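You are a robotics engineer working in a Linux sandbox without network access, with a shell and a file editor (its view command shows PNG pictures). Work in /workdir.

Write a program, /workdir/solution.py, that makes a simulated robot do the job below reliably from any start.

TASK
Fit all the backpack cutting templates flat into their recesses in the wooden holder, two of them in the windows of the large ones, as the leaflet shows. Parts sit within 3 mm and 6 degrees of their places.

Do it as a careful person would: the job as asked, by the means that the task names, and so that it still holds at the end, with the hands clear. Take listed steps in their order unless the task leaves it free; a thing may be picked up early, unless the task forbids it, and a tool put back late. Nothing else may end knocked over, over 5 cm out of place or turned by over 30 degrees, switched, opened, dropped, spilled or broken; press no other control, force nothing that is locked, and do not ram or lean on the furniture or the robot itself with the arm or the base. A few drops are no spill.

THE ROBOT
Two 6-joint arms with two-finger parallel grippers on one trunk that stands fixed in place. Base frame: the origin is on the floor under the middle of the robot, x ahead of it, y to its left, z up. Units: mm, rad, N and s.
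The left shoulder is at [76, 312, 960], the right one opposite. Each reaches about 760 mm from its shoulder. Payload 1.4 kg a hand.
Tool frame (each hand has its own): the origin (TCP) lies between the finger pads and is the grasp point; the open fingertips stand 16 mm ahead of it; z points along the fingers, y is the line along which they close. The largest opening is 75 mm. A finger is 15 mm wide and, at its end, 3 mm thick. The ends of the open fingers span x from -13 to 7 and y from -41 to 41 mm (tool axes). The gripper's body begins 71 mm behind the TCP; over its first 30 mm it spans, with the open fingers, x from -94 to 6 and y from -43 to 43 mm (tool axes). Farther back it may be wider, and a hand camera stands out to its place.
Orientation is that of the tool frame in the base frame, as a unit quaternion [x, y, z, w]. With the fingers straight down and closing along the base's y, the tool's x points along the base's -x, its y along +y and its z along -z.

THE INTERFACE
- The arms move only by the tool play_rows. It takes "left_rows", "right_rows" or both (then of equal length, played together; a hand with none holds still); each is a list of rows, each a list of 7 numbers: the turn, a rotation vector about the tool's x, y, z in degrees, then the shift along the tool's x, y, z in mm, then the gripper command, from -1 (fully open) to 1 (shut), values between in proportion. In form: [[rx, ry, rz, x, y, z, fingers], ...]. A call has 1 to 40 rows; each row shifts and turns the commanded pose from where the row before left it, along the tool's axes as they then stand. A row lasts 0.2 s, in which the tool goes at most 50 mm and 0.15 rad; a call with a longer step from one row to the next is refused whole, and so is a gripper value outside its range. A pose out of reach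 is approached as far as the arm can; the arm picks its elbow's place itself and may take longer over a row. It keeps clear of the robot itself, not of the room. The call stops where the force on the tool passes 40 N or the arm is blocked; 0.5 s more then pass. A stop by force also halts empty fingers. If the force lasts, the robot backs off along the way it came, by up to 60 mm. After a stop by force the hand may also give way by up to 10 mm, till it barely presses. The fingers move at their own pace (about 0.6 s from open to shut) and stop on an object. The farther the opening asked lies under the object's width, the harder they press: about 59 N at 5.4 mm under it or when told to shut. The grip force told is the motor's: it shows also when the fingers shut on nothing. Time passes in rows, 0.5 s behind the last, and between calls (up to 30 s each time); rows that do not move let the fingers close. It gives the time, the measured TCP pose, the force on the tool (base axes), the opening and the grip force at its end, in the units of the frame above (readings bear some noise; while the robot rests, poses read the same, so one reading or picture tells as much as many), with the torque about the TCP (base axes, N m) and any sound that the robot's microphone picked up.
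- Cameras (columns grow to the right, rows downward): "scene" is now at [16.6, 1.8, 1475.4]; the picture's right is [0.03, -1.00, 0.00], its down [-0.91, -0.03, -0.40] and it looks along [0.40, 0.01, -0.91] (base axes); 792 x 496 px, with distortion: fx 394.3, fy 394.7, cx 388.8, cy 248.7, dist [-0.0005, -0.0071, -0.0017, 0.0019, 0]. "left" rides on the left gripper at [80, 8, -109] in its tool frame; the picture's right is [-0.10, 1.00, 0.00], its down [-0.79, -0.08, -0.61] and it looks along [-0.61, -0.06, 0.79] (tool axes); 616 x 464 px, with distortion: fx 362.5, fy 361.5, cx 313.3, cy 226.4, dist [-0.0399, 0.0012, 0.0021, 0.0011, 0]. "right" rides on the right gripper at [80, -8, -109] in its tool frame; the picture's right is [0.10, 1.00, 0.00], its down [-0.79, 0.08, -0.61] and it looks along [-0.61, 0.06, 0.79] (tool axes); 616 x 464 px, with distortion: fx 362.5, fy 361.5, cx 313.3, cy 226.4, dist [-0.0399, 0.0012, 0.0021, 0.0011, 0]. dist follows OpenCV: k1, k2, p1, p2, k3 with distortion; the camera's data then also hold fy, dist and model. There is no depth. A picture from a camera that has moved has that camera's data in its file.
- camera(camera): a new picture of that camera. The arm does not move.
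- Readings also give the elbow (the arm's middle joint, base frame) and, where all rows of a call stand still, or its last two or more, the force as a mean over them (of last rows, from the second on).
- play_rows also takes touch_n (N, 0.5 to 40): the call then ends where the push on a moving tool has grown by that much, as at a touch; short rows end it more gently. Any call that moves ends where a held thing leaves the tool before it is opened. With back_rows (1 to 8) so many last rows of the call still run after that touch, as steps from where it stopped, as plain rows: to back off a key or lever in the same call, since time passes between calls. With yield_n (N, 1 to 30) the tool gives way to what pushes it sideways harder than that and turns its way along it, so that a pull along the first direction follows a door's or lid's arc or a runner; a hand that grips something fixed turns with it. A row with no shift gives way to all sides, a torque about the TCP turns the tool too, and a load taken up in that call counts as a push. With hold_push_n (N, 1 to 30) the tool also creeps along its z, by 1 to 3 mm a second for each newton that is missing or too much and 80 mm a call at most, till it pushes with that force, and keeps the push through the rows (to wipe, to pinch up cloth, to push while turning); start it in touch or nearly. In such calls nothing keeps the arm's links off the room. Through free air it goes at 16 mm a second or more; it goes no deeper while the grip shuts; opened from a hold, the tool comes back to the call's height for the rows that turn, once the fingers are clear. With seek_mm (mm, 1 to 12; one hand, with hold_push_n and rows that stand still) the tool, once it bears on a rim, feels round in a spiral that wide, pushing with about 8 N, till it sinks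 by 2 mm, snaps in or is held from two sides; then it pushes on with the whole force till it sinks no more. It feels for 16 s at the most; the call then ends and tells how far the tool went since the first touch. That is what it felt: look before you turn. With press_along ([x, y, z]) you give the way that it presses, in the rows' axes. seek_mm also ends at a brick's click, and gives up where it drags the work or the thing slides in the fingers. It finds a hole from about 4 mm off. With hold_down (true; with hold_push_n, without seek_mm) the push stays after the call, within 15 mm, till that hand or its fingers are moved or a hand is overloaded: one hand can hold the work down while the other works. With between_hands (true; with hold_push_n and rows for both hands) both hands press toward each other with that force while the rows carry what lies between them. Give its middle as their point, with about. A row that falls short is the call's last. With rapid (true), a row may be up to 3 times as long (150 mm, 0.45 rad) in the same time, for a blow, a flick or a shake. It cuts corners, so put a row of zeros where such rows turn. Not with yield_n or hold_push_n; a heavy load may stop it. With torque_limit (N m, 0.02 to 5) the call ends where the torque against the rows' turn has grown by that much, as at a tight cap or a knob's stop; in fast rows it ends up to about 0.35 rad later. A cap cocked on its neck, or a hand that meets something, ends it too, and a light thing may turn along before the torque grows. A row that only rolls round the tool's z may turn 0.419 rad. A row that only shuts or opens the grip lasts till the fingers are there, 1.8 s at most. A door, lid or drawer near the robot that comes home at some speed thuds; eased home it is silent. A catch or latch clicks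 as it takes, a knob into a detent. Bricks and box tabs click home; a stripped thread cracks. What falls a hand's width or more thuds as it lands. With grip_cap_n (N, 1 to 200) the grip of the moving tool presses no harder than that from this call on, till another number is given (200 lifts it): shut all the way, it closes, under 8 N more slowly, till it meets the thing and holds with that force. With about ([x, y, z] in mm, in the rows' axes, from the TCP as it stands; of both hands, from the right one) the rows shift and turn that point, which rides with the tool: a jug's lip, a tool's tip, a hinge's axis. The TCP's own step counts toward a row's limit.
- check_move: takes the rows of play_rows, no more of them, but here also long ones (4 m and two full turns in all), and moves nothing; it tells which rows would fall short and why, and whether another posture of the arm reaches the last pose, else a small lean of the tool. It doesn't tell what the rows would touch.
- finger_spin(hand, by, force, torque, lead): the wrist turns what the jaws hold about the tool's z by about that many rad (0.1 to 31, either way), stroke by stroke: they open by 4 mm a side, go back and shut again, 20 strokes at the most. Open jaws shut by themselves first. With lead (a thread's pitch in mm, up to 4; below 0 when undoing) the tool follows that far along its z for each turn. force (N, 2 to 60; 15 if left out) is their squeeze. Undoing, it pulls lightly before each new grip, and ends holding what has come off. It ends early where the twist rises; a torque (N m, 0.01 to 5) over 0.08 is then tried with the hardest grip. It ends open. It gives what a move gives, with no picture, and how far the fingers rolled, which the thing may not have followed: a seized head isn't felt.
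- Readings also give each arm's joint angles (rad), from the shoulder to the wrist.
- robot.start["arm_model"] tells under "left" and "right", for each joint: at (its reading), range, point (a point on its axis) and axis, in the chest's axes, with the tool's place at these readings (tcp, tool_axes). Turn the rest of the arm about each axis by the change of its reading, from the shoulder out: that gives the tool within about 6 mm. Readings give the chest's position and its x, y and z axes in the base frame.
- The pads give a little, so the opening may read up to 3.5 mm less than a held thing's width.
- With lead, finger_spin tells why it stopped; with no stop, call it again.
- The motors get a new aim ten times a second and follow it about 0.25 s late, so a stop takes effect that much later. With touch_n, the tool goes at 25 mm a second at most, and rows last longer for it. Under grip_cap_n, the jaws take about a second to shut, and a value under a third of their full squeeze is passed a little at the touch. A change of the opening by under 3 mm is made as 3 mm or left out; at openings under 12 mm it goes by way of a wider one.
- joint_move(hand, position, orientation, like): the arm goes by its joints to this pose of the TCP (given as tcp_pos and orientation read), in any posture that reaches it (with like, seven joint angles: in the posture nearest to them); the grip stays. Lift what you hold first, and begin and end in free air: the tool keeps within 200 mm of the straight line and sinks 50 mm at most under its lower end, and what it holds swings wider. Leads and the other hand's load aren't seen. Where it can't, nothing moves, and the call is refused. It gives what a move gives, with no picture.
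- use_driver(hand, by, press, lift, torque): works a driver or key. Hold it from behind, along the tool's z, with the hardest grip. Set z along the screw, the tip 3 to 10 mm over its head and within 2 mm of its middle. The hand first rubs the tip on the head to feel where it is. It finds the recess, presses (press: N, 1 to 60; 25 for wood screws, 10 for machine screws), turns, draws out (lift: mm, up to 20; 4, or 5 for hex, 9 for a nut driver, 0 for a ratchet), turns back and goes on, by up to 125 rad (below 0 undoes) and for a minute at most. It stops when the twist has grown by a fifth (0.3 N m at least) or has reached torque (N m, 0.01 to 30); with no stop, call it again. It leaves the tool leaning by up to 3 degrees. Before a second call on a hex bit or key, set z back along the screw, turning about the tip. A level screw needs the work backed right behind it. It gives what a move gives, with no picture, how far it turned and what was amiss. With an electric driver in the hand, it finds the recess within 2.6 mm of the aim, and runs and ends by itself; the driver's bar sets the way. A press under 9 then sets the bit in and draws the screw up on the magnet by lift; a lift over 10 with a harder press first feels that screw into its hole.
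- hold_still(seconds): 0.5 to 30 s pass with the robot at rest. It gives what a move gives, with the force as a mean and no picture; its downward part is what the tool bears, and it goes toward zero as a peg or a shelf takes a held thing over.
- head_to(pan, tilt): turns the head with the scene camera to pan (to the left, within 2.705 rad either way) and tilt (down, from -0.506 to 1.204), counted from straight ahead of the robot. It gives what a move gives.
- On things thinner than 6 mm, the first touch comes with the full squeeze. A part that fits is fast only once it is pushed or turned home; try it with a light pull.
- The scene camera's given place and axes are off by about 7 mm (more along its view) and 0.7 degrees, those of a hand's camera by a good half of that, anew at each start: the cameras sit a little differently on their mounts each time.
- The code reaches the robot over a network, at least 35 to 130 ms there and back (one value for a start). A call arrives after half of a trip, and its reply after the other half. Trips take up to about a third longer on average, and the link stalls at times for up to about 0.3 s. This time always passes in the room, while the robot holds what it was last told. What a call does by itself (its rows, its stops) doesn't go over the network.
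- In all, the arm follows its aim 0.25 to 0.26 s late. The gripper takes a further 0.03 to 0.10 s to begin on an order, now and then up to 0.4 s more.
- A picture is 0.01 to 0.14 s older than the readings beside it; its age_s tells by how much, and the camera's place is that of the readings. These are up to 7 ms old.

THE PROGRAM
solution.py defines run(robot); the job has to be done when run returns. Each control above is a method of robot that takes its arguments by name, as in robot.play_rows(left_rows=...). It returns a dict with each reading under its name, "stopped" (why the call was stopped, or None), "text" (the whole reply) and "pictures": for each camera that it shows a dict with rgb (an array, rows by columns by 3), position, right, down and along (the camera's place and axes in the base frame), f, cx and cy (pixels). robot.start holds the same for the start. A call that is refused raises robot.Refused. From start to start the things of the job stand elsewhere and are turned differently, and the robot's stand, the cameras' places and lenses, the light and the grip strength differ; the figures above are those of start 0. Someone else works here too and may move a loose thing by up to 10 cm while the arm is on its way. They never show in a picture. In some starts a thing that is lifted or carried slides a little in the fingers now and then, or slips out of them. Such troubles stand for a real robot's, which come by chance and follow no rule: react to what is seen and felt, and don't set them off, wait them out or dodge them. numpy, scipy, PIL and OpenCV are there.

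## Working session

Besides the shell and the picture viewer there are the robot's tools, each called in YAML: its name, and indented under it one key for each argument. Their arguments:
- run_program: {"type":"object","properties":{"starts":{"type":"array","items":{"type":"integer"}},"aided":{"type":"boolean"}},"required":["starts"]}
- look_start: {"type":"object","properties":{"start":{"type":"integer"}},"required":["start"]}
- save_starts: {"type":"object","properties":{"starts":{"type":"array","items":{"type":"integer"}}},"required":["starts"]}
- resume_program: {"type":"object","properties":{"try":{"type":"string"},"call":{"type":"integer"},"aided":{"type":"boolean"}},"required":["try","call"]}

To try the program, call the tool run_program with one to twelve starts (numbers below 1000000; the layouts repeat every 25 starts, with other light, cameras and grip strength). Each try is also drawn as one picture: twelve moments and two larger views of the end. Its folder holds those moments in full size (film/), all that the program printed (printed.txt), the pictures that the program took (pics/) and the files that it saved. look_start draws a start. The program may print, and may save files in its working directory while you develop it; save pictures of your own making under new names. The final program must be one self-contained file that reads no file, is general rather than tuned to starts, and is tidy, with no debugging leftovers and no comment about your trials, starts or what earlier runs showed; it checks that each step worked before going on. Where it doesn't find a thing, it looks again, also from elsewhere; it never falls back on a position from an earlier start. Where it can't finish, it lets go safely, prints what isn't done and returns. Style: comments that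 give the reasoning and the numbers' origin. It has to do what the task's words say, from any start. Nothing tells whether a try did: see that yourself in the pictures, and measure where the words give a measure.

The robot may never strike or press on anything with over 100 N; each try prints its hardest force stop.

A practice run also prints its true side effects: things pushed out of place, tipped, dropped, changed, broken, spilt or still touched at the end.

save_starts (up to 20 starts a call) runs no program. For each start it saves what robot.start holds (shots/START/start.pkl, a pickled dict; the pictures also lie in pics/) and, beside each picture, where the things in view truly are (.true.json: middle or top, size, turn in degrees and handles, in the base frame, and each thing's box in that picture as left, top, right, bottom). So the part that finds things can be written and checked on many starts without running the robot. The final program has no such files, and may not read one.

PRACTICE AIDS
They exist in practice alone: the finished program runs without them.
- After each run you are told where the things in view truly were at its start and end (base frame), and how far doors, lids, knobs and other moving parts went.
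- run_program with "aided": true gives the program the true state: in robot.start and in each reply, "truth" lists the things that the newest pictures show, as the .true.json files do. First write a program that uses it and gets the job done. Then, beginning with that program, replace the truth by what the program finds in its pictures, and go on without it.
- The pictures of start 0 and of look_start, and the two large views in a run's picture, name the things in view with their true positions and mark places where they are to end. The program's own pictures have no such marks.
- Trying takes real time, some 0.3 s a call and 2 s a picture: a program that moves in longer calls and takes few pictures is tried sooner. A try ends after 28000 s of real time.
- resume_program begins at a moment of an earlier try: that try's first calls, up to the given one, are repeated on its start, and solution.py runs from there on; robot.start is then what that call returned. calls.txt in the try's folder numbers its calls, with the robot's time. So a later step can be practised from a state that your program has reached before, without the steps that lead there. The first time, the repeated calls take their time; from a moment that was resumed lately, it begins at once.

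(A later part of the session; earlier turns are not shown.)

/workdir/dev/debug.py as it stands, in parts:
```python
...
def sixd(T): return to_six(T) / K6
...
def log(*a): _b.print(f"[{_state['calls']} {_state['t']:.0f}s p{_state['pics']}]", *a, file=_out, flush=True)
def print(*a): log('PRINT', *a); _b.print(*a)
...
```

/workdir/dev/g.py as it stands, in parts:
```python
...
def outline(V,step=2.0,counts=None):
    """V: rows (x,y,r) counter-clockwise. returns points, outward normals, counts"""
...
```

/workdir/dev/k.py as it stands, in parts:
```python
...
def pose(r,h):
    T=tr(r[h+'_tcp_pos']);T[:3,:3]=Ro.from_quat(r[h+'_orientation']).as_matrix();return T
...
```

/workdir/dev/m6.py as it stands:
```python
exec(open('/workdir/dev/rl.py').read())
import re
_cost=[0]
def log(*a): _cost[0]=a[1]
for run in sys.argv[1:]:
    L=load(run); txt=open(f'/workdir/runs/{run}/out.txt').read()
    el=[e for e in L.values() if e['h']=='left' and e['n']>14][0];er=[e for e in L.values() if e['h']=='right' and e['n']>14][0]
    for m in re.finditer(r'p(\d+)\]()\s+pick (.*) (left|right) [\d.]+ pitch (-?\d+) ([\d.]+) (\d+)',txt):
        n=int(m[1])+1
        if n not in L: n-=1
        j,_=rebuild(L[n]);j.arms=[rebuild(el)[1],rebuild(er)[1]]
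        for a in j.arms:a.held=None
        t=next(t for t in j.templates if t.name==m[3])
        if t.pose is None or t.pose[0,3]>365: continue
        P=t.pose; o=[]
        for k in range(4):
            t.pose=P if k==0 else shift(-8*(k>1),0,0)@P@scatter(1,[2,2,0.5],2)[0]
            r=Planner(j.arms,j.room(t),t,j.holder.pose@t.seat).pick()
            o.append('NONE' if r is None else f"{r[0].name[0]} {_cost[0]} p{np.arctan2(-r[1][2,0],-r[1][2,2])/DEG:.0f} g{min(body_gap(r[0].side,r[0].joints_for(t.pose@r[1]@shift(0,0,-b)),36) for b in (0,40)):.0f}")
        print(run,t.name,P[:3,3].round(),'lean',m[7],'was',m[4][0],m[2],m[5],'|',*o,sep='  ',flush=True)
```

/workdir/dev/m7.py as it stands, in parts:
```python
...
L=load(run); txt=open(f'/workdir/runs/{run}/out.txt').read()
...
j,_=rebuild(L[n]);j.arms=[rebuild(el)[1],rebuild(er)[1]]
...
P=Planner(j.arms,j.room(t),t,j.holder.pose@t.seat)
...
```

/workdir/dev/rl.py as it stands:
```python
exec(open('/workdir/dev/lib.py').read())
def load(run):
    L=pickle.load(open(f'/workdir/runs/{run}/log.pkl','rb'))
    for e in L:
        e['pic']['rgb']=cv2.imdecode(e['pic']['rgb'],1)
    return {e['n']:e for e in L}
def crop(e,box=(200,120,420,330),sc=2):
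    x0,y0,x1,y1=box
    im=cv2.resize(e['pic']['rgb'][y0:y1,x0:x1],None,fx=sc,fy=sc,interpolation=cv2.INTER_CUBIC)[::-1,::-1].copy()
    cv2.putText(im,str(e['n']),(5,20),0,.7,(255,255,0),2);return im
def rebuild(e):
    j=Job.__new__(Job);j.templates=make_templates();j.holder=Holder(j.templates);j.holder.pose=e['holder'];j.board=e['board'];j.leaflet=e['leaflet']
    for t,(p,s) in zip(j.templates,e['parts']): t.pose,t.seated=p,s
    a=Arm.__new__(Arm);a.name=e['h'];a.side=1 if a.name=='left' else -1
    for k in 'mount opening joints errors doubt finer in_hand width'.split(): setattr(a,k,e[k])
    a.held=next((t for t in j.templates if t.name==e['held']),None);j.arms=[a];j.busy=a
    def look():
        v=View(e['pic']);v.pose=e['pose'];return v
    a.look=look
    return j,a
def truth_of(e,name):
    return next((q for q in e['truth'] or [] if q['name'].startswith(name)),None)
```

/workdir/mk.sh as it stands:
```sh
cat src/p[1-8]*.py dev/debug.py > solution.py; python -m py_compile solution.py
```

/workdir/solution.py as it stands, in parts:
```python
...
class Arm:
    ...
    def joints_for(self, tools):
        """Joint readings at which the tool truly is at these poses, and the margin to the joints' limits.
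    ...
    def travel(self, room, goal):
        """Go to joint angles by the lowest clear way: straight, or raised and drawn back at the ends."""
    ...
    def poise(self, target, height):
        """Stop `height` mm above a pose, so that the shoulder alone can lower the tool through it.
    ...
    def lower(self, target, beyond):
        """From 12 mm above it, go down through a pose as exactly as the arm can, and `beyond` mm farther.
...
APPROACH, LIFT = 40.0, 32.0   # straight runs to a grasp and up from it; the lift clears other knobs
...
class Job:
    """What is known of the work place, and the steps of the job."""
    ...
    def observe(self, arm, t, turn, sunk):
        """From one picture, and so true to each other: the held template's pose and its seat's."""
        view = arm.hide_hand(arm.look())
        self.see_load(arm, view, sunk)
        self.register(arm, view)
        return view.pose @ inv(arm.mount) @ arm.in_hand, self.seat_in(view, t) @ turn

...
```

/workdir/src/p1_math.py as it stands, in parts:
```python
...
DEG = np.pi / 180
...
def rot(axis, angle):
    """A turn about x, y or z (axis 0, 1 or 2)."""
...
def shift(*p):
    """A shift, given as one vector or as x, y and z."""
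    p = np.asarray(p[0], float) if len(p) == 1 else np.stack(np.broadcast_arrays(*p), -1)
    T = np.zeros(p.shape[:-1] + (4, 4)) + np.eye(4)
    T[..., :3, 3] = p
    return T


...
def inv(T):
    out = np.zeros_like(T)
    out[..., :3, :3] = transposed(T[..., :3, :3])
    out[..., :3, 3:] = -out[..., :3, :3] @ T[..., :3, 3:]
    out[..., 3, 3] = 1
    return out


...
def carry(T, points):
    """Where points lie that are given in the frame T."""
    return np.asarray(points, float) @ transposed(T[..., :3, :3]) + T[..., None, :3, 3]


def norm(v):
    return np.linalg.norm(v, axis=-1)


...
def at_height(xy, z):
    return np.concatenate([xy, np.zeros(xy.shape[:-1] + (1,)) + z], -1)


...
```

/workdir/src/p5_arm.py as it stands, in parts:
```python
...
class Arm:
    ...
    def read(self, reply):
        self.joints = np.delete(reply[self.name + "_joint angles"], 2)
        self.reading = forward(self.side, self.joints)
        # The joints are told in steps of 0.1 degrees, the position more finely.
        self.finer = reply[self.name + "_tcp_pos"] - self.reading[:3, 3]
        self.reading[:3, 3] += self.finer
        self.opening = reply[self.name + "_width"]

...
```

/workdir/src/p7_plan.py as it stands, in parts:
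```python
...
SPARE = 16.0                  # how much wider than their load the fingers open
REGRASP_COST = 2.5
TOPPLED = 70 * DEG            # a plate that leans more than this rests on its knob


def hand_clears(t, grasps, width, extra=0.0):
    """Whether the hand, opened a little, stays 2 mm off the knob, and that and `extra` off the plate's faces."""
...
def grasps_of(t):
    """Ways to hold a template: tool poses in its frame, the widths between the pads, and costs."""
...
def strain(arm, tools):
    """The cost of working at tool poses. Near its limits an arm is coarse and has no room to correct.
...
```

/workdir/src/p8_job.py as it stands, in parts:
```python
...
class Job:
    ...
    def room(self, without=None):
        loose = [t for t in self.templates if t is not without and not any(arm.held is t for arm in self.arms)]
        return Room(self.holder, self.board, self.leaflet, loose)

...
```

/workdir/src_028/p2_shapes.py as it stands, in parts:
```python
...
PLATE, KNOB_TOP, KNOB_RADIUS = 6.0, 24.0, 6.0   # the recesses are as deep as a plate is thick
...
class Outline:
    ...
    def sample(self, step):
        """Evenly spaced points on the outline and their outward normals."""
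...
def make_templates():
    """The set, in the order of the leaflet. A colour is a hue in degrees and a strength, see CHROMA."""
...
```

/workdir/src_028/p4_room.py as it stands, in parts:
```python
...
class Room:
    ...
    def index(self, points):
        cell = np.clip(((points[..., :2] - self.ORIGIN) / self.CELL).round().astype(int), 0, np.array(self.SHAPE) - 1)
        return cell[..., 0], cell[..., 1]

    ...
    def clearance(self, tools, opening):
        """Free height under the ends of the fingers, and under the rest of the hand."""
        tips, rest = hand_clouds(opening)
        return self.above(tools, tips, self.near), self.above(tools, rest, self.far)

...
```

```bash
cd /workdir; for d in src_014 src_017 src_018 src_024; do echo == $d; awk '/^def grasps_of/,/^def strain/' $d/p7*.py | head -50; done 2>/dev/null | cut -c1-170; grep -l "edge" runs/0[12]*/out.txt | head -3; grep -h "pick " runs/0{14,15,16,17,18,24,26}*/out.txt | awk '{print $(NF-1)}' | sort | uniq -c
```

```text
== src_014
def grasps_of(t):
    """Ways to hold a template: tool poses in its frame, the widths between the pads, and costs."""
    # The pads meet a thing 7 mm from their ends, or 4 mm where it lies too low for that.
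    turn, pitch, shallow = grid(np.arange(0, 360, 7.5) * DEG, np.arange(-120, 121, 7.5) * DEG, (0, 1)).T
    hands = rot(1, -pitch) @ DOWN @ shift(-1, 0, -9 - 3.5 * shallow)
    found, left = [], np.ones(len(turn), bool)
    for height in (15.8, 17.0, 18.2, 19.4, 20.6):   # on the knob, as low as the plate lets the fingers go
        poses = shift(0, 0, height) @ rot(2, turn) @ hands
        good = left.copy()
        good[left] = hand_clears(t, poses[left], 2 * KNOB_RADIUS)
        found.append((poses[good], 2 * KNOB_RADIUS, 0.25 * (height - 15.8) + 1.5 * shallow[good]))
        left &= ~good
    # A toppled template may also be taken by two parallel edges of its plate.
    for out in t.outline.out:
        ends = (t.rim @ out).min(), (t.rim @ out).max()
        if (t.outline.out @ out).min() < -0.999 and np.ptp(ends) < WIDE_OPEN - 2 * SPARE:
            for aside in (-4, 0, 4):
                pads = rot(2, np.arctan2(*out[::-1]) - np.pi / 2) @ shift(aside, np.mean(ends), PLATE / 2)
                poses = pads @ hands[turn == 0]
                good = hand_clears(t, poses, np.ptp(ends))
                found.append((poses[good], np.ptp(ends), 0.5 + abs(aside) / 8 + shallow[turn == 0][good]))
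    return (np.concatenate([f[0] for f in found]), np.concatenate([np.full(len(f[0]), f[1]) for f in found]),
            np.concatenate([f[2] for f in found]))


def strain(arm, tools):
== src_017
def grasps_of(t):
    """Ways to hold a template: tool poses in its frame, the widths between the pads, and costs."""
    # The pads meet a thing 7 mm from their ends, or 4 mm where it lies too low for that.
    turn, pitch, shallow = grid(np.arange(0, 360, 7.5) * DEG, np.arange(-120, 121, 7.5) * DEG, (0, 1)).T
    hands = rot(1, -pitch) @ DOWN @ shift(-1, 0, -9 - 3.5 * shallow)
    found, left = [], np.ones(len(turn), bool)
    for height in (15.8, 17.0, 18.2, 19.4, 20.6):   # on the knob, as low as the plate lets the fingers go
        poses = shift(0, 0, height) @ rot(2, turn) @ hands
        good = left.copy()
        good[left] = hand_clears(t, poses[left], 2 * KNOB_RADIUS)
        found.append((poses[good], 2 * KNOB_RADIUS, 0.25 * (height - 15.8) + 1.5 * shallow[good]))
        left &= ~good
    # A toppled template may also be taken by two parallel edges of its plate.
    for out in t.outline.out:
        ends = (t.rim @ out).min(), (t.rim @ out).max()
        if (t.outline.out @ out).min() < -0.999 and np.ptp(ends) < WIDE_OPEN - 2 * SPARE:
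            for aside in (-4, 0, 4):
                pads = rot(2, np.arctan2(*out[::-1]) - np.pi / 2) @ shift(aside, np.mean(ends), PLATE / 2)
                poses = pads @ hands[turn == 0]
                good = hand_clears(t, poses, np.ptp(ends))
                found.append((poses[good], np.ptp(ends), 0.5 + abs(aside) / 8 + shallow[turn == 0][good]))
    return (np.concatenate([f[0] for f in found]), np.concatenate([np.full(len(f[0]), f[1]) for f in found]),
            np.concatenate([f[2] for f in found]))


def strain(arm, tools):
== src_018
def grasps_of(t):
    """Ways to hold a template: tool poses in its frame, the widths between the pads, and costs."""
    # The pads meet a thing 7 mm from their ends, or 4 mm where it lies too low for that.
    turn, pitch, shallow = grid(np.arange(0, 360, 7.5) * DEG, np.arange(-120, 121, 7.5) * DEG, (0, 1)).T
    hands = rot(1, -pitch) @ DOWN @ shift(-1, 0, -9 - 3.5 * shallow)
    found, left = [], np.ones(len(turn), bool)
    for height in (15.8, 17.0, 18.2, 19.4, 20.6):   # on the knob, as low as the plate lets the fingers go
        poses = shift(0, 0, height) @ rot(2, turn) @ hands
        good = left.copy()
        good[left] = hand_clears(t, poses[left], 2 * KNOB_RADIUS)
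        found.append((poses[good], 2 * KNOB_RADIUS, 0.25 * (height - 15.8) + 1.5 * shallow[good]))
        left &= ~good
    # A toppled template may also be taken by two parallel edges of its plate.
    for out in t.outline.out:
        ends = (t.rim @ out).min(), (t.rim @ out).max()
        if (t.outline.out @ out).min() < -0.999 and np.ptp(ends) < WIDE_OPEN - 2 * SPARE:
            for aside in (-4, 0, 4):
                pads = rot(2, np.arctan2(*out[::-1]) - np.pi / 2) @ shift(aside, np.mean(ends), PLATE / 2)
                poses = pads @ hands[turn == 0]
                good = hand_clears(t, poses, np.ptp(ends))
                found.append((poses[good], np.ptp(ends), 0.5 + abs(aside) / 8 + shallow[turn == 0][good]))
    return (np.concatenate([f[0] for f in found]), np.concatenate([np.full(len(f[0]), f[1]) for f in found]),
            np.concatenate([f[2] for f in found]))


def strain(arm, tools):
== src_024
def grasps_of(t):
    """Ways to hold a template: tool poses in its frame, the widths between the pads, and costs."""
    # The pads meet a thing 7 mm from their ends, or 4 mm where it lies too low for that.
    turn, pitch, shallow = grid(np.arange(0, 360, 7.5) * DEG, np.arange(-120, 121, 7.5) * DEG, (0, 1)).T
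    hands = rot(1, -pitch) @ DOWN @ shift(-1, 0, -9 - 3.5 * shallow)
    # A wide plate stops fingertips that come too low. A narrow one would get between them, so they aim higher.
    narrow = t.outline.outside(np.zeros(2)) > -KNOB_RADIUS - SPARE / 2
    extra = 2.3 * narrow * (np.abs(pitch) < 50 * DEG)
    found, left = [], np.ones(len(turn), bool)
    for height in (15.8, 17.0, 18.2, 19.4, 20.6):   # on the knob, as low as the plate lets the fingers go
        poses = shift(0, 0, height) @ rot(2, turn) @ hands
        good = left.copy()
        good[left] = hand_clears(t, poses[left], 2 * KNOB_RADIUS, extra[left, None])
        found.append((poses[good], 2 * KNOB_RADIUS, 0.25 * (height - 15.8 - extra[good]) + 1.5 * shallow[good]))
        left &= ~good
    # A toppled template may also be taken by two parallel edges of its plate.
    for out in t.outline.out:
        ends = (t.rim @ out).min(), (t.rim @ out).max()
        if (t.outline.out @ out).min() < -0.999 and np.ptp(ends) < WIDE_OPEN - 2 * SPARE:
            for aside in (-4, 0, 4):
                pads = rot(2, np.arctan2(*out[::-1]) - np.pi / 2) @ shift(aside, np.mean(ends), PLATE / 2)
                poses = pads @ hands[turn == 0]
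                good = hand_clears(t, poses, np.ptp(ends))
                found.append((poses[good], np.ptp(ends), 0.5 + abs(aside) / 8 + shallow[turn == 0][good]))
    return (np.concatenate([f[0] for f in found]), np.concatenate([np.full(len(f[0]), f[1]) for f in found]),
            np.concatenate([f[2] for f in found]))


def strain(arm, tools):
    876 12.0
      7 26.87005768434932grep: runs/015*/out.txt: No such file or directory
grep: runs/016*/out.txt: No such file or directory
```

```bash
cd /workdir; python - <<'E'
p='/workdir/src/p7_plan.py'; s=open(p).read()
s=s.replace('''    return (np.concatenate([f[0] for f in found]), np.concatenate([np.full''','''    # Or by the plate's faces: 6 mm inside the rim, and a finger's width and a half from the knob's middle.
    xy, out = t.outline.sample(8)
    pads = shift(at_height(xy - 6 * out, PLATE / 2)) @ rot(2, np.arctan2(*out.T[::-1])) @ rot(1, np.pi / 2)
    pads = pads[norm(pads[:, :2, 3]) > 20, None, None] @ rot(2, np.array([[1], [-1]]) * np.pi / 2)
    poses = (pads @ hands[(turn == 0) & (shallow == 0) & (np.abs(pitch) < 40 * DEG)]).reshape(-1, 4, 4)
    poses = poses[hand_clears(t, poses, PLATE)]
    found.append((poses, PLATE, np.full(len(poses), FACE_COST)))
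    return (np.concatenate([f[0] for f in found]), np.concatenate([np.full''')
s=s.replace("REGRASP_COST = 2.5\n","REGRASP_COST = 2.5\nFACE_COST = 2.5\n")
open(p,'w').write(s)
E
export OMP_NUM_THREADS=1 OPENBLAS_NUM_THREADS=1; python - <<'E'
exec(open('/workdir/dev/lib.py').read())
for t in make_templates():
    t0=time.time();g=grasps_of(t); print(t.name,{round(w):int((g[1]==w).sum()) for w in np.unique(g[1])},round(time.time()-t0,2))
E
python dev/m7.py 024_start58 handle;  python dev/m7.py 024_start70 handle; python dev/m7.py 024_start72 "left strap"
```

```text
front panel {6: 902, 12: 1982} 0.54
back panel {6: 924, 12: 1971} 0.47
lash patch {12: 2392, 27: 792} 0.29
front pocket {6: 175, 12: 2152, 40: 396} 0.3
left gusset {6: 454, 12: 2121, 36: 198} 0.28
right gusset {6: 456, 12: 2121, 36: 198} 0.29
left strap {6: 346, 12: 2185} 0.3
right strap {6: 346, 12: 2185} 0.31
handle {6: 212, 12: 2196, 22: 396} 0.31
side pocket {6: 43, 12: 2162, 34: 198} 0.27
bag floor {6: 417, 12: 2126, 38: 396} 0.33
[[  0.02   0.3   -0.95 344.47]
 [  1.    -0.     0.02 105.01]
 [  0.    -0.95  -0.3  750.9 ]
 [  0.     0.     0.     1.  ]]
left 84 0
right 69 6
  w 12.0 pitch 90 z [ 0.3  -0.13 -0.95] x [ 0.95 -0.02  0.3 ] take 3.5 strain 0.9 lv 0.0 own 1.5 margins [ 0.13 33.36] clr 0 21 flat 8.7 top 12.9
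  w 12.0 pitch 90 z [ 0.3  -0.   -0.95] x [ 0.95 -0.02  0.3 ] take 3.5 strain 1.6 lv 0.0 own 1.5 margins [ 0.07 33.08] clr 2 23 flat 8.8 top 12.4
  w 12.0 pitch 98 z [ 0.17 -0.13 -0.98] x [ 0.98 -0.04  0.18] take 3.7 strain 1.0 lv 0.0 own 1.8 margins [ 0.1  42.82] clr 0 26 flat inf top 13.1
  w 12.0 pitch 82 z [ 0.42 -0.01 -0.91] x [ 0.91 -0.02  0.42] take 3.9 strain 1.8 lv 0.0 own 1.5 margins [ 0.1  19.01] clr 2 17 flat 8.5 top 13.1
  w 12.0 pitch 105 z [ 0.04 -0.12 -0.99] x [ 1.   -0.05  0.05] take 4.4 strain 1.5 lv 0.0 own 2.1 margins [ 0.07 51.1 ] clr 1 31 flat inf top inf
  w 12.0 pitch 82 z [ 0.42 -0.13 -0.9 ] x [ 0.91 -0.    0.42] take 4.4 strain 1.5 lv 0.0 own 1.5 margins [ 0.15 19.54] clr -0 15 flat 9.0 top inf
[[  0.08   0.25  -0.96 330.21]
 [  1.     0.01   0.08 244.13]
 [  0.03  -0.97  -0.25 756.77]
 [  0.     0.     0.     1.  ]]
left 107 41
  w 6.0 pitch -45 z [ 0.25  0.01 -0.97] x [0.08 1.   0.03] take 2.7 strain 0.2 lv 0.0 own 2.5 margins [ 0.54 88.84] clr 6 32 flat inf top 11.8
  w 6.0 pitch -52 z [ 0.26  0.14 -0.96] x [0.04 0.99 0.16] take 2.7 strain 0.2 lv 0.0 own 2.5 margins [ 0.61 87.58] clr 5 30 flat 9.3 top 11.8
  w 6.0 pitch -68 z [ 0.26  0.08 -0.96] x [0.06 0.99 0.1 ] take 2.7 strain 0.2 lv 0.0 own 2.5 margins [ 0.49 93.57] clr 7 29 flat 9.3 top 11.7
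  w 6.0 pitch -75 z [ 0.26  0.21 -0.94] x [0.03 0.97 0.22] take 2.7 strain 0.2 lv 0.0 own 2.5 margins [ 0.55 92.52] clr 7 23 flat 10.0 top 11.8
  w 6.0 pitch -60 z [ 0.25 -0.05 -0.97] x [ 0.09  1.   -0.03] take 2.7 strain 0.2 lv 0.0 own 2.5 margins [ 0.45 94.91] clr 7 35 flat 9.2 top 11.7
  w 6.0 pitch -60 z [ 0.26  0.27 -0.93] x [0.01 0.96 0.28] take 2.7 strain 0.1 lv 0.0 own 2.5 margins [ 0.7  86.68] clr 5 19 flat 8.7 top 12.1
  w 6.0 pitch -37 z [ 0.24 -0.12 -0.96] x [ 0.11  0.99 -0.1 ] take 2.8 strain 0.2 lv 0.0 own 2.5 margins [ 0.49 90.42] clr 5 35 flat inf top 11.8
  w 6.0 pitch -52 z [ 0.23 -0.18 -0.96] x [ 0.13  0.98 -0.16] take 2.8 strain 0.2 lv 0.0 own 2.5 margins [ 0.43 96.49] clr 7 38 flat 8.8 top 11.7
  w 6.0 pitch -22 z [ 0.26  0.08 -0.96] x [-0.06 -0.99 -0.1 ] take 2.8 strain 0.2 lv 0.0 own 2.5 margins [ 0.43 99.75] clr 7 34 flat 10.0 top 11.7
  w 6.0 pitch -30 z [ 0.25 -0.05 -0.97] x [-0.09 -1.    0.03] take 2.8 strain 0.2 lv 0.0 own 2.5 margins [  0.45 100.89] clr 7 30 flat 9.9 top 11.7
  w 6.0 pitch -45 z [ 0.21 -0.31 -0.93] x [ 0.15  0.95 -0.28] take 2.8 strain 0.2 lv 0.0 own 2.5 margins [ 0.43 95.99] clr 6 39 flat 8.3 top 11.7
  w 6.0 pitch -37 z [ 0.23 -0.18 -0.96] x [-0.13 -0.98  0.16] take 2.8 strain 0.2 lv 0.0 own 2.5 margins [  0.48 102.2 ] clr 7 25 flat 8.6 top 11.8
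  w 6.0 pitch -30 z [ 0.22 -0.25 -0.94] x [ 0.14  0.97 -0.22] take 2.8 strain 0.2 lv 0.0 own 2.5 margins [ 0.45 91.13] clr 5 37 flat inf top 11.8
  w 6.0 pitch -15 z [ 0.26  0.21 -0.94] x [-0.03 -0.97 -0.22] take 2.8 strain 0.3 lv 0.0 own 2.5 margins [ 0.41 98.76] clr 6 39 flat 8.3 top 11.7
right 117 15
  w 6.0 pitch -15 z [ 0.26  0.51 -0.82] x [ 0.06 -0.86 -0.51] take 2.9 strain 0.3 lv 0.0 own 2.5 margins [ 0.38 95.86] clr 4 39 flat 7.8 top 11.7
  w 6.0 pitch -60 z [ 0.25  0.55 -0.8 ] x [ 0.07 -0.83 -0.55] take 3.0 strain 0.2 lv 0.0 own 2.5 margins [ 0.42 96.26] clr 2 36 flat 7.8 top 12.0
  w 6.0 pitch -22 z [ 0.26  0.39 -0.88] x [ 0.02 -0.92 -0.4 ] take 3.0 strain 0.4 lv 0.0 own 2.5 margins [ 0.24 95.7 ] clr 4 41 flat 8.0 top 11.8
  w 6.0 pitch -68 z [ 0.26  0.43 -0.86] x [ 0.04 -0.9  -0.44] take 3.0 strain 0.3 lv 0.0 own 2.5 margins [ 0.31 95.96] clr 2 38 flat 8.1 top 12.0
  w 12.0 pitch 90 z [ 0.26  0.27 -0.93] x [ 0.96 -0.08  0.25] take 3.1 strain 0.6 lv 0.0 own 1.5 margins [ 0.17 43.1 ] clr 0 21 flat 8.2 top 13.4
  w 12.0 pitch 82 z [ 0.38  0.13 -0.91] x [ 0.92 -0.1   0.37] take 3.1 strain 1.0 lv 0.0 own 1.5 margins [ 0.12 29.86] clr 2 19 flat 7.6 top 12.5
  w 6.0 pitch -7 z [ 0.25  0.61 -0.75] x [ 0.09 -0.78 -0.61] take 3.1 strain 0.2 lv 0.3 own 2.5 margins [ 0.48 96.4 ] clr 4 29 flat 7.9 top 12.0
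  w 12.0 pitch 98 z [ 0.14  0.28 -0.95] x [ 0.99 -0.05  0.13] take 3.3 strain 0.7 lv 0.0 own 1.8 margins [ 0.14 50.1 ] clr 1 27 flat 9.6 top 13.4
  w 6.0 pitch -75 z [ 0.26  0.31 -0.91] x [ 0.   -0.95 -0.32] take 3.5 strain 0.8 lv 0.0 own 2.5 margins [ 0.14 96.03] clr 3 36 flat 8.9 top 12.4
  w 12.0 pitch 82 z [ 0.39  0.25 -0.89] x [ 0.92 -0.12  0.37] take 3.5 strain 0.7 lv 0.0 own 1.5 margins [ 0.2  29.47] clr -0 16 flat 8.0 top inf
  w 12.0 pitch 90 z [ 0.26  0.14 -0.96] x [ 0.96 -0.08  0.25] take 3.5 strain 1.6 lv 0.0 own 1.5 margins [ 0.07 42.99] clr 2 25 flat 8.8 top 12.8
  w 6.0 pitch -52 z [ 0.24  0.65 -0.72] x [ 0.1  -0.75 -0.65] take 3.7 strain 0.2 lv 0.7 own 2.5 margins [ 0.51 96.94] clr 2 20 flat 8.5 top inf
  w 12.0 pitch 105 z [ 0.01  0.28 -0.96] x [ 1.   -0.01  0.  ] take 4.2 strain 1.0 lv 0.0 own 2.4 margins [ 0.1  56.91] clr 1 31 flat inf top inf
  w 12.0 pitch 75 z [ 0.5   0.11 -0.86] x [ 0.86 -0.12  0.49] take 6.1 strain 3.7 lv 0.0 own 1.5 margins [ 0.15 18.26] clr 1 13 flat inf top inf
[[  0.02  -0.8   -0.6  319.76]
 [ -0.2   -0.59   0.78 303.47]
 [ -0.98   0.1   -0.17 763.53]
 [  0.     0.     0.     1.  ]]
left 394 59
  w 12.0 pitch 82 z [ 0.2  -0.22 -0.96] x [ 0.58 -0.76  0.29] take 2.4 strain 0.5 lv 0.0 own 1.5 margins [ 0.21 49.51] clr 2 24 flat 7.4 top 11.7
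  w 12.0 pitch 90 z [ 0.12 -0.12 -0.99] x [ 0.6  -0.78  0.17] take 2.4 strain 0.9 lv 0.0 own 0.0 margins [ 0.12 55.05] clr -1 26 flat 8.2 top inf
  w 12.0 pitch 75 z [ 0.27 -0.32 -0.91] x [ 0.55 -0.72  0.42] take 2.5 strain 0.4 lv 0.0 own 1.5 margins [ 0.29 45.15] clr 2 18 flat 6.9 top 11.9
  w 12.0 pitch 90 z [ 0.02 -0.2  -0.98] x [ 0.6  -0.78  0.17] take 2.6 strain 0.6 lv 0.0 own 1.5 margins [ 0.18 61.89] clr 1 28 flat 8.3 top 12.1
  w 12.0 pitch 90 z [ 0.12 -0.12 -0.99] x [ 0.6  -0.78  0.17] take 2.6 strain 0.8 lv 0.0 own 1.5 margins [ 0.12 54.6 ] clr 3 30 flat 8.3 top 11.8
  w 12.0 pitch 82 z [ 0.1  -0.3  -0.95] x [ 0.6  -0.75  0.29] take 2.7 strain 0.4 lv 0.0 own 1.5 margins [ 0.25 55.76] clr 1 22 flat 7.6 top 12.4
  w 6.0 pitch -75 z [-0.06 -0.25 -0.96] x [-0.8  -0.57  0.2 ] take 2.7 strain 0.1 lv 0.0 own 2.5 margins [ 0.77 59.26] clr 6 31 flat inf top 11.7
  w 6.0 pitch -68 z [ 0.04 -0.18 -0.98] x [-0.8  -0.6   0.07] take 2.7 strain 0.2 lv 0.0 own 2.5 margins [ 0.65 44.88] clr 7 36 flat inf top 11.6
  w 6.0 pitch -45 z [ 0.02 -0.2  -0.98] x [-0.8  -0.59  0.1 ] take 2.7 strain 0.1 lv 0.0 own 2.5 margins [ 0.7  51.54] clr 6 34 flat inf top 11.6
  w 6.0 pitch -52 z [-0.09 -0.27 -0.96] x [-0.79 -0.56  0.23] take 2.7 strain 0.1 lv 0.0 own 2.5 margins [ 0.82 65.88] clr 6 29 flat inf top 11.8
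  w 6.0 pitch -82 z [-0.17 -0.33 -0.93] x [-0.78 -0.53  0.33] take 2.7 strain 0.1 lv 0.0 own 2.5 margins [ 0.81 73.28] clr 6 25 flat inf top 11.9
  w 6.0 pitch -37 z [ 0.12 -0.12 -0.99] x [-0.79 -0.61 -0.02] take 2.7 strain 0.2 lv 0.0 own 2.5 margins [ 0.58 37.12] clr 6 39 flat inf top 11.6
  w 6.0 pitch -60 z [-0.19 -0.34 -0.92] x [-0.78 -0.52  0.35] take 2.8 strain 0.2 lv 0.0 own 2.5 margins [ 0.78 79.89] clr 5 23 flat inf top 12.0
  w 6.0 pitch -60 z [ 0.15 -0.1  -0.98] x [-0.78 -0.62 -0.05] take 2.8 strain 0.3 lv 0.0 own 2.5 margins [ 0.53 30.38] clr 7 41 flat 9.6 top 11.7
right 1 0
```

```bash
cd /workdir; cat >> dev/m7.py <<'E'
print('in board frame',carry(inv(j.board)@t.pose,t.plate_points).max(0),carry(inv(j.board)@t.pose,t.plate_points).min(0))
for a in j.arms:
    tools=t.pose@P.grasps; st=strain(a,tools); ok=np.isfinite(st)&(P.widths==6)
    tips,rest=P.room.clearance(tools[ok],22); print(a.name,np.sort(tips)[::-1][:10],rest[np.argsort(-tips)][:10])
e=L[n]; cv2.imwrite('/workdir/v/h8.png',np.hstack([L[k]['pic']['rgb'][::-1,::-1,::-1] for k in (29,30)]))
E
export OMP_NUM_THREADS=1 OPENBLAS_NUM_THREADS=1; python dev/m7.py 024_start58 handle | tail -3
```

```text
in board frame [-146.42 -113.94    4.82] [-217.11 -127.44  -18.13]
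left [-5.76 -5.77 -5.81 -6.24 -6.28 -6.38 -6.39 -6.46 -6.63 -6.73] [ 30.16  25.35  27.54  20.68  20.17  34.52  22.54  32.12  15.23 -33.85]
right [-5.71 -5.81 -5.82 -6.36 -6.43 -6.5  -6.91 -7.04 -7.45 -7.7 ] [25.83 27.81 30.6  22.83 34.91 32.37 37.   35.92 37.16 37.84]
```

View /workdir/v/h8.png

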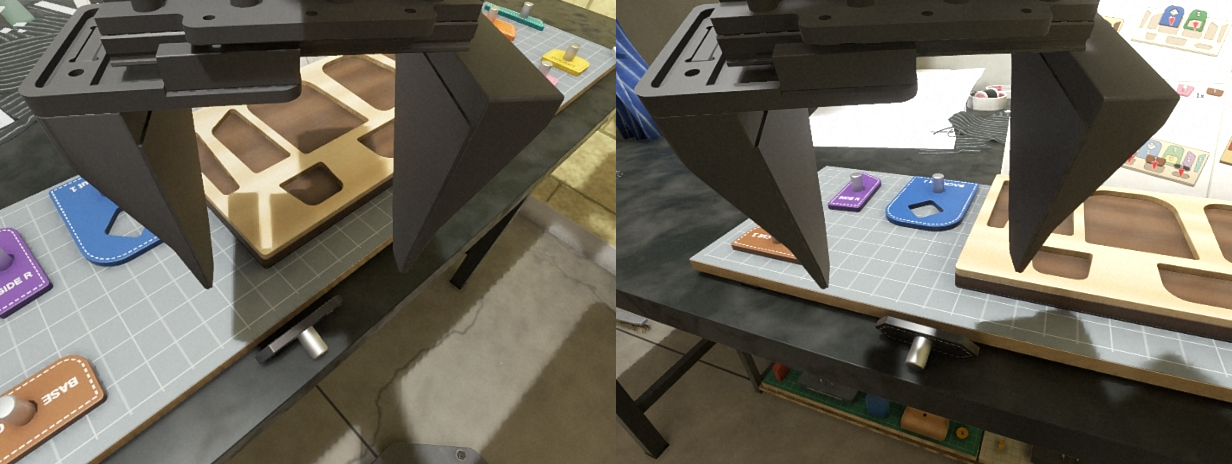

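```bash
cd /workdir; python - <<'E'
p='/workdir/src/p7_plan.py'; s=open(p).read()
old=s[s.index("    # Or by the plate's faces"):s.index("    return (np.concatenate([f[0] for f in found])")]
new='''    # Or by the plate's faces, 3 mm inside the rim and a finger's width off the knob.
    xy, out = t.outline.sample(8)
    pads = shift(at_height(xy - 3 * out, PLATE / 2)) @ rot(2, np.arctan2(*out.T[::-1])) @ rot(1, np.pi / 2)
    pads = pads[norm(pads[:, :2, 3]) > KNOB_RADIUS + 15, None, None] @ rot(2, np.array([[1], [-1]]) * np.pi / 2)
    for less in (0, 1):
        poses = (pads @ hands[(turn == 0) & (shallow == less) & (np.abs(pitch) < 35 * DEG)]).reshape(-1, 4, 4)
        poses = poses[hand_clears(t, poses, PLATE)]
        found.append((poses, PLATE, np.full(len(poses), FACE_COST + 1.5 * less)))
'''
s=s.replace(old,new)
open(p,'w').write(s)
E
export OMP_NUM_THREADS=1 OPENBLAS_NUM_THREADS=1; python dev/m7.py 024_start58 handle | cut -c1-190; printf "024_start58\n024_start70\n" | xargs -P2 -n1 python dev/m6.py | grep -v "lean  0"
```

```text
[[  0.02   0.3   -0.95 344.47]
 [  1.    -0.     0.02 105.01]
 [  0.    -0.95  -0.3  750.9 ]
 [  0.     0.     0.     1.  ]]
left 124 14
  w 6.0 pitch -45 z [ 0.3  -0.   -0.95] x [0.02 1.   0.  ] take 4.7 strain 0.1 lv 0.0 own 4.0 margins [ 0.76 95.44] clr 1 35 flat 11.4 top 13.6
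  w 6.0 pitch -37 z [ 0.3  -0.13 -0.95] x [ 0.06  0.99 -0.12] take 4.9 strain 0.1 lv 0.0 own 4.0 margins [ 0.82 96.04] clr 1 39 flat 11.6 top 13.8
  w 6.0 pitch -52 z [ 0.3   0.13 -0.94] x [-0.02  0.99  0.13] take 4.9 strain 0.1 lv 0.0 own 4.0 margins [ 0.69 95.29] clr 1 30 flat 10.8 top 13.8
  w 6.0 pitch -60 z [ 0.3  -0.07 -0.95] x [ 0.04  1.   -0.06] take 5.0 strain 0.1 lv 0.0 own 4.0 margins [ 0.8  97.97] clr 1 37 flat 11.1 top 13.9
  w 6.0 pitch -68 z [ 0.3   0.07 -0.95] x [-0.    1.    0.07] take 5.0 strain 0.1 lv 0.0 own 4.0 margins [ 0.81 97.57] clr 1 32 flat 11.4 top 13.9
  w 6.0 pitch -30 z [ 0.29 -0.26 -0.92] x [ 0.1   0.96 -0.24] take 5.2 strain 0.1 lv 0.0 own 4.0 margins [ 0.79 96.36] clr -0 43 flat 12.0 top 14.1
  w 6.0 pitch -60 z [ 0.3   0.26 -0.92] x [-0.06  0.97  0.25] take 5.2 strain 0.2 lv 0.0 own 4.0 margins [ 0.62 95.61] clr 0 24 flat 10.8 top 14.1
  w 6.0 pitch -75 z [ 0.3   0.19 -0.93] x [-0.04  0.98  0.19] take 5.3 strain 0.1 lv 0.0 own 4.0 margins [ 0.75 97.63] clr 1 27 flat 11.8 top 14.2
  w 6.0 pitch -52 z [ 0.29 -0.2  -0.94] x [ 0.08  0.98 -0.18] take 5.4 strain 0.1 lv 0.0 own 4.0 margins [ 0.7  98.84] clr 1 41 flat 11.5 top 14.2
  w 6.0 pitch -68 z [ 0.29  0.38 -0.88] x [-0.1   0.92  0.37] take 5.6 strain 0.2 lv 0.0 own 4.0 margins [ 0.53 96.36] clr -0 18 flat 11.2 top 14.5
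  w 6.0 pitch -45 z [ 0.28 -0.32 -0.9 ] x [ 0.12  0.95 -0.3 ] take 5.8 strain 0.2 lv 0.0 own 4.0 margins [ 0.61 98.1 ] clr -0 44 flat 11.8 top 14.7
  w 6.0 pitch -37 z [ 0.29 -0.2  -0.94] x [-0.08 -0.98  0.18] take 6.0 strain 0.9 lv 0.0 own 4.0 margins [  0.12 101.31] clr 1 28 flat 11.3 top 15.0
  w 6.0 pitch -45 z [ 0.28 -0.32 -0.9 ] x [-0.12 -0.95  0.3 ] take 6.1 strain 0.5 lv 0.0 own 4.0 margins [  0.19 103.04] clr 0 22 flat 11.3 top 15.1
  w 6.0 pitch -75 z [ 0.27  0.5  -0.82] x [-0.13  0.87  0.48] take 6.2 strain 0.3 lv 0.0 own 4.0 margins [ 0.44 97.52] clr -1 13 flat 11.6 top 15.2
right 90 14
  w 12.0 pitch 90 z [ 0.3  -0.13 -0.95] x [ 0.95 -0.02  0.3 ] take 3.5 strain 0.9 lv 0.0 own 1.5 margins [ 0.13 33.36] clr 0 21 flat 8.7 top 12.9
  w 12.0 pitch 90 z [ 0.3  -0.   -0.95] x [ 0.95 -0.02  0.3 ] take 3.5 strain 1.6 lv 0.0 own 1.5 margins [ 0.07 33.08] clr 2 23 flat 8.8 top 12.5
  w 12.0 pitch 98 z [ 0.17 -0.13 -0.98] x [ 0.98 -0.04  0.18] take 3.7 strain 1.0 lv 0.0 own 1.8 margins [ 0.1  42.82] clr 0 26 flat 9.8 top 13.1
  w 12.0 pitch 82 z [ 0.42 -0.01 -0.91] x [ 0.91 -0.02  0.42] take 3.9 strain 1.8 lv 0.0 own 1.5 margins [ 0.1  19.01] clr 2 17 flat 8.5 top 13.0
  w 12.0 pitch 105 z [ 0.04 -0.12 -0.99] x [ 1.   -0.05  0.05] take 4.4 strain 1.5 lv 0.0 own 2.1 margins [ 0.07 51.1 ] clr 1 31 flat inf top 13.7
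  w 12.0 pitch 82 z [ 0.42 -0.13 -0.9 ] x [ 0.91 -0.    0.42] take 4.4 strain 1.5 lv 0.0 own 1.5 margins [ 0.15 19.54] clr -0 15 flat 8.9 top 14.0
  w 6.0 pitch -45 z [ 0.3  -0.   -0.95] x [-0.02 -1.   -0.  ] take 4.8 strain 0.2 lv 0.0 own 4.0 margins [ 0.41 89.28] clr 1 35 flat inf top inf
  w 6.0 pitch -37 z [ 0.3   0.13 -0.94] x [ 0.02 -0.99 -0.13] take 5.0 strain 0.2 lv 0.0 own 4.0 margins [ 0.51 89.19] clr 1 39 flat inf top inf
  w 6.0 pitch -52 z [ 0.3  -0.13 -0.95] x [-0.06 -0.99  0.12] take 5.1 strain 0.4 lv 0.0 own 4.0 margins [ 0.28 89.76] clr 1 30 flat inf top inf
  w 6.0 pitch -22 z [ 0.3   0.07 -0.95] x [ 0.   -1.   -0.07] take 5.2 strain 0.3 lv 0.0 own 4.0 margins [ 0.29 89.77] clr 1 38 flat inf top inf
  w 6.0 pitch -30 z [ 0.3   0.26 -0.92] x [ 0.06 -0.97 -0.25] take 5.3 strain 0.2 lv 0.0 own 4.0 margins [ 0.6  89.51] clr -0 43 flat inf top inf
  w 6.0 pitch -15 z [ 0.3   0.19 -0.93] x [ 0.04 -0.98 -0.19] take 5.5 strain 0.2 lv 0.0 own 4.0 margins [ 0.42 89.88] clr 0 42 flat inf top inf
  w 6.0 pitch -22 z [ 0.29  0.38 -0.88] x [ 0.1  -0.92 -0.37] take 5.6 strain 0.1 lv 0.0 own 4.0 margins [ 0.68 90.13] clr -1 44 flat inf top inf
  w 6.0 pitch -30 z [ 0.3  -0.07 -0.95] x [-0.04 -1.    0.06] take 6.0 strain 1.1 lv 0.0 own 4.0 margins [ 0.11 90.03] clr 1 33 flat inf top inf
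in board frame [-146.42 -113.94    4.82] [-217.11 -127.44  -18.13]
left [ 1.17  0.56  0.49  0.29  0.28  0.02 -0.14 -0.25 -0.3  -0.39] [33.73 28.7  38.29 36.21 31.39 23.29 41.92 26.66 26.15 40.51]
right [ 1.17  0.59  0.46  0.33  0.22 -0.18 -0.45 -0.72 -1.96 -2.96] [34.   29.   38.53 31.87 36.64 42.   40.89 43.1  43.59 30.67]
024_start70  handle  [330. 244. 757.]  lean  105  was  r    75  |  r 7.6 p-15 g86  r 7.7 p-15 g84  r 7.6 p-60 g74  r 6.6 p82 g16
024_start58  handle  [344. 105. 751.]  lean  108  was  r    75  |  r 8.5 p82 g13  r 10.4 p98 g35  r 7.5 p-15 g72  r 7.6 p-15 g79
024_start70  handle  [330. 244. 757.]  lean  105  was  l    -68  |  r 7.6 p82 g22  r 7.7 p-15 g78  r 7.7 p-60 g76  r 7.4 p90 g22
024_start58  handle  [344. 105. 751.]  lean  108  was  r    -68  |  r 8.5 p82 g13  r 9.4 p90 g20  r 7.5 p-15 g68  r 7.5 p-15 g65
024_start70  handle  [330. 244. 757.]  lean  105  was  r    98  |  r 7.6 p82 g22  r 7.2 p82 g23  r 7.6 p-15 g75  r 7.6 p-15 g76
024_start70  side pocket  [ 347. -176.  759.]  lean  50  was  l    8  |  l 2.1 p8 g15  l 1.8 p8 g18  l 2.3 p15 g17  l 2.9 p8 g15
024_start58  handle  [344. 105. 751.]  lean  108  was  r    98  |  r 8.5 p82 g13  r 7.0 p90 g23  r 7.5 p-15 g78  r 7.5 p-60 g76
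```

```bash
cd /workdir; cat > dev/sab.py <<'E'

FACE_COST = -1.5
_SAB = set(); _rs = np.random.default_rng(5)
_insert = Job.insert
def _bad_insert(self, arm, t, turn):
    if t.name in _SAB: return _insert(self, arm, t, turn)
    _SAB.add(t.name)
    over = shift(0, 0, LIFT) @ self.holder.pose @ t.seat @ turn @ inv(arm.in_hand)
    arm.travel(self.room(), arm.joints_for(over)); arm.poise(over, 0)
    pose, seat = self.observe(arm, t, turn, False)
    rs = np.random.default_rng(int(_state['t'] * 10)); a = rs.uniform(0, 6.28); r = rs.uniform(0.8, 3.5)
    bias = np.array([r * np.cos(a), r * np.sin(a), rs.normal() * 2.5 * DEG]); log('  sabotage', bias / [1, 1, DEG])
    on_rim = seat @ shift(-bias[0], -bias[1], PLATE) @ rot(2, -bias[2])
    arm.lower(arm.tool @ arm.in_hand @ inv(pose) @ on_rim @ inv(arm.in_hand), 2 * PLATE)
    pose, seat = self.observe(arm, t, turn, True); miss = inv(seat) @ pose
    log("  down", sixd(miss), round(carry(miss, at_height(t.rim, 0))[:, 2].max(), 1))
    return True
Job.insert = _bad_insert
E
sh mk.sh; cat dev/sab.py >> solution.py; python -m py_compile solution.py
```

```text
(no output)
```

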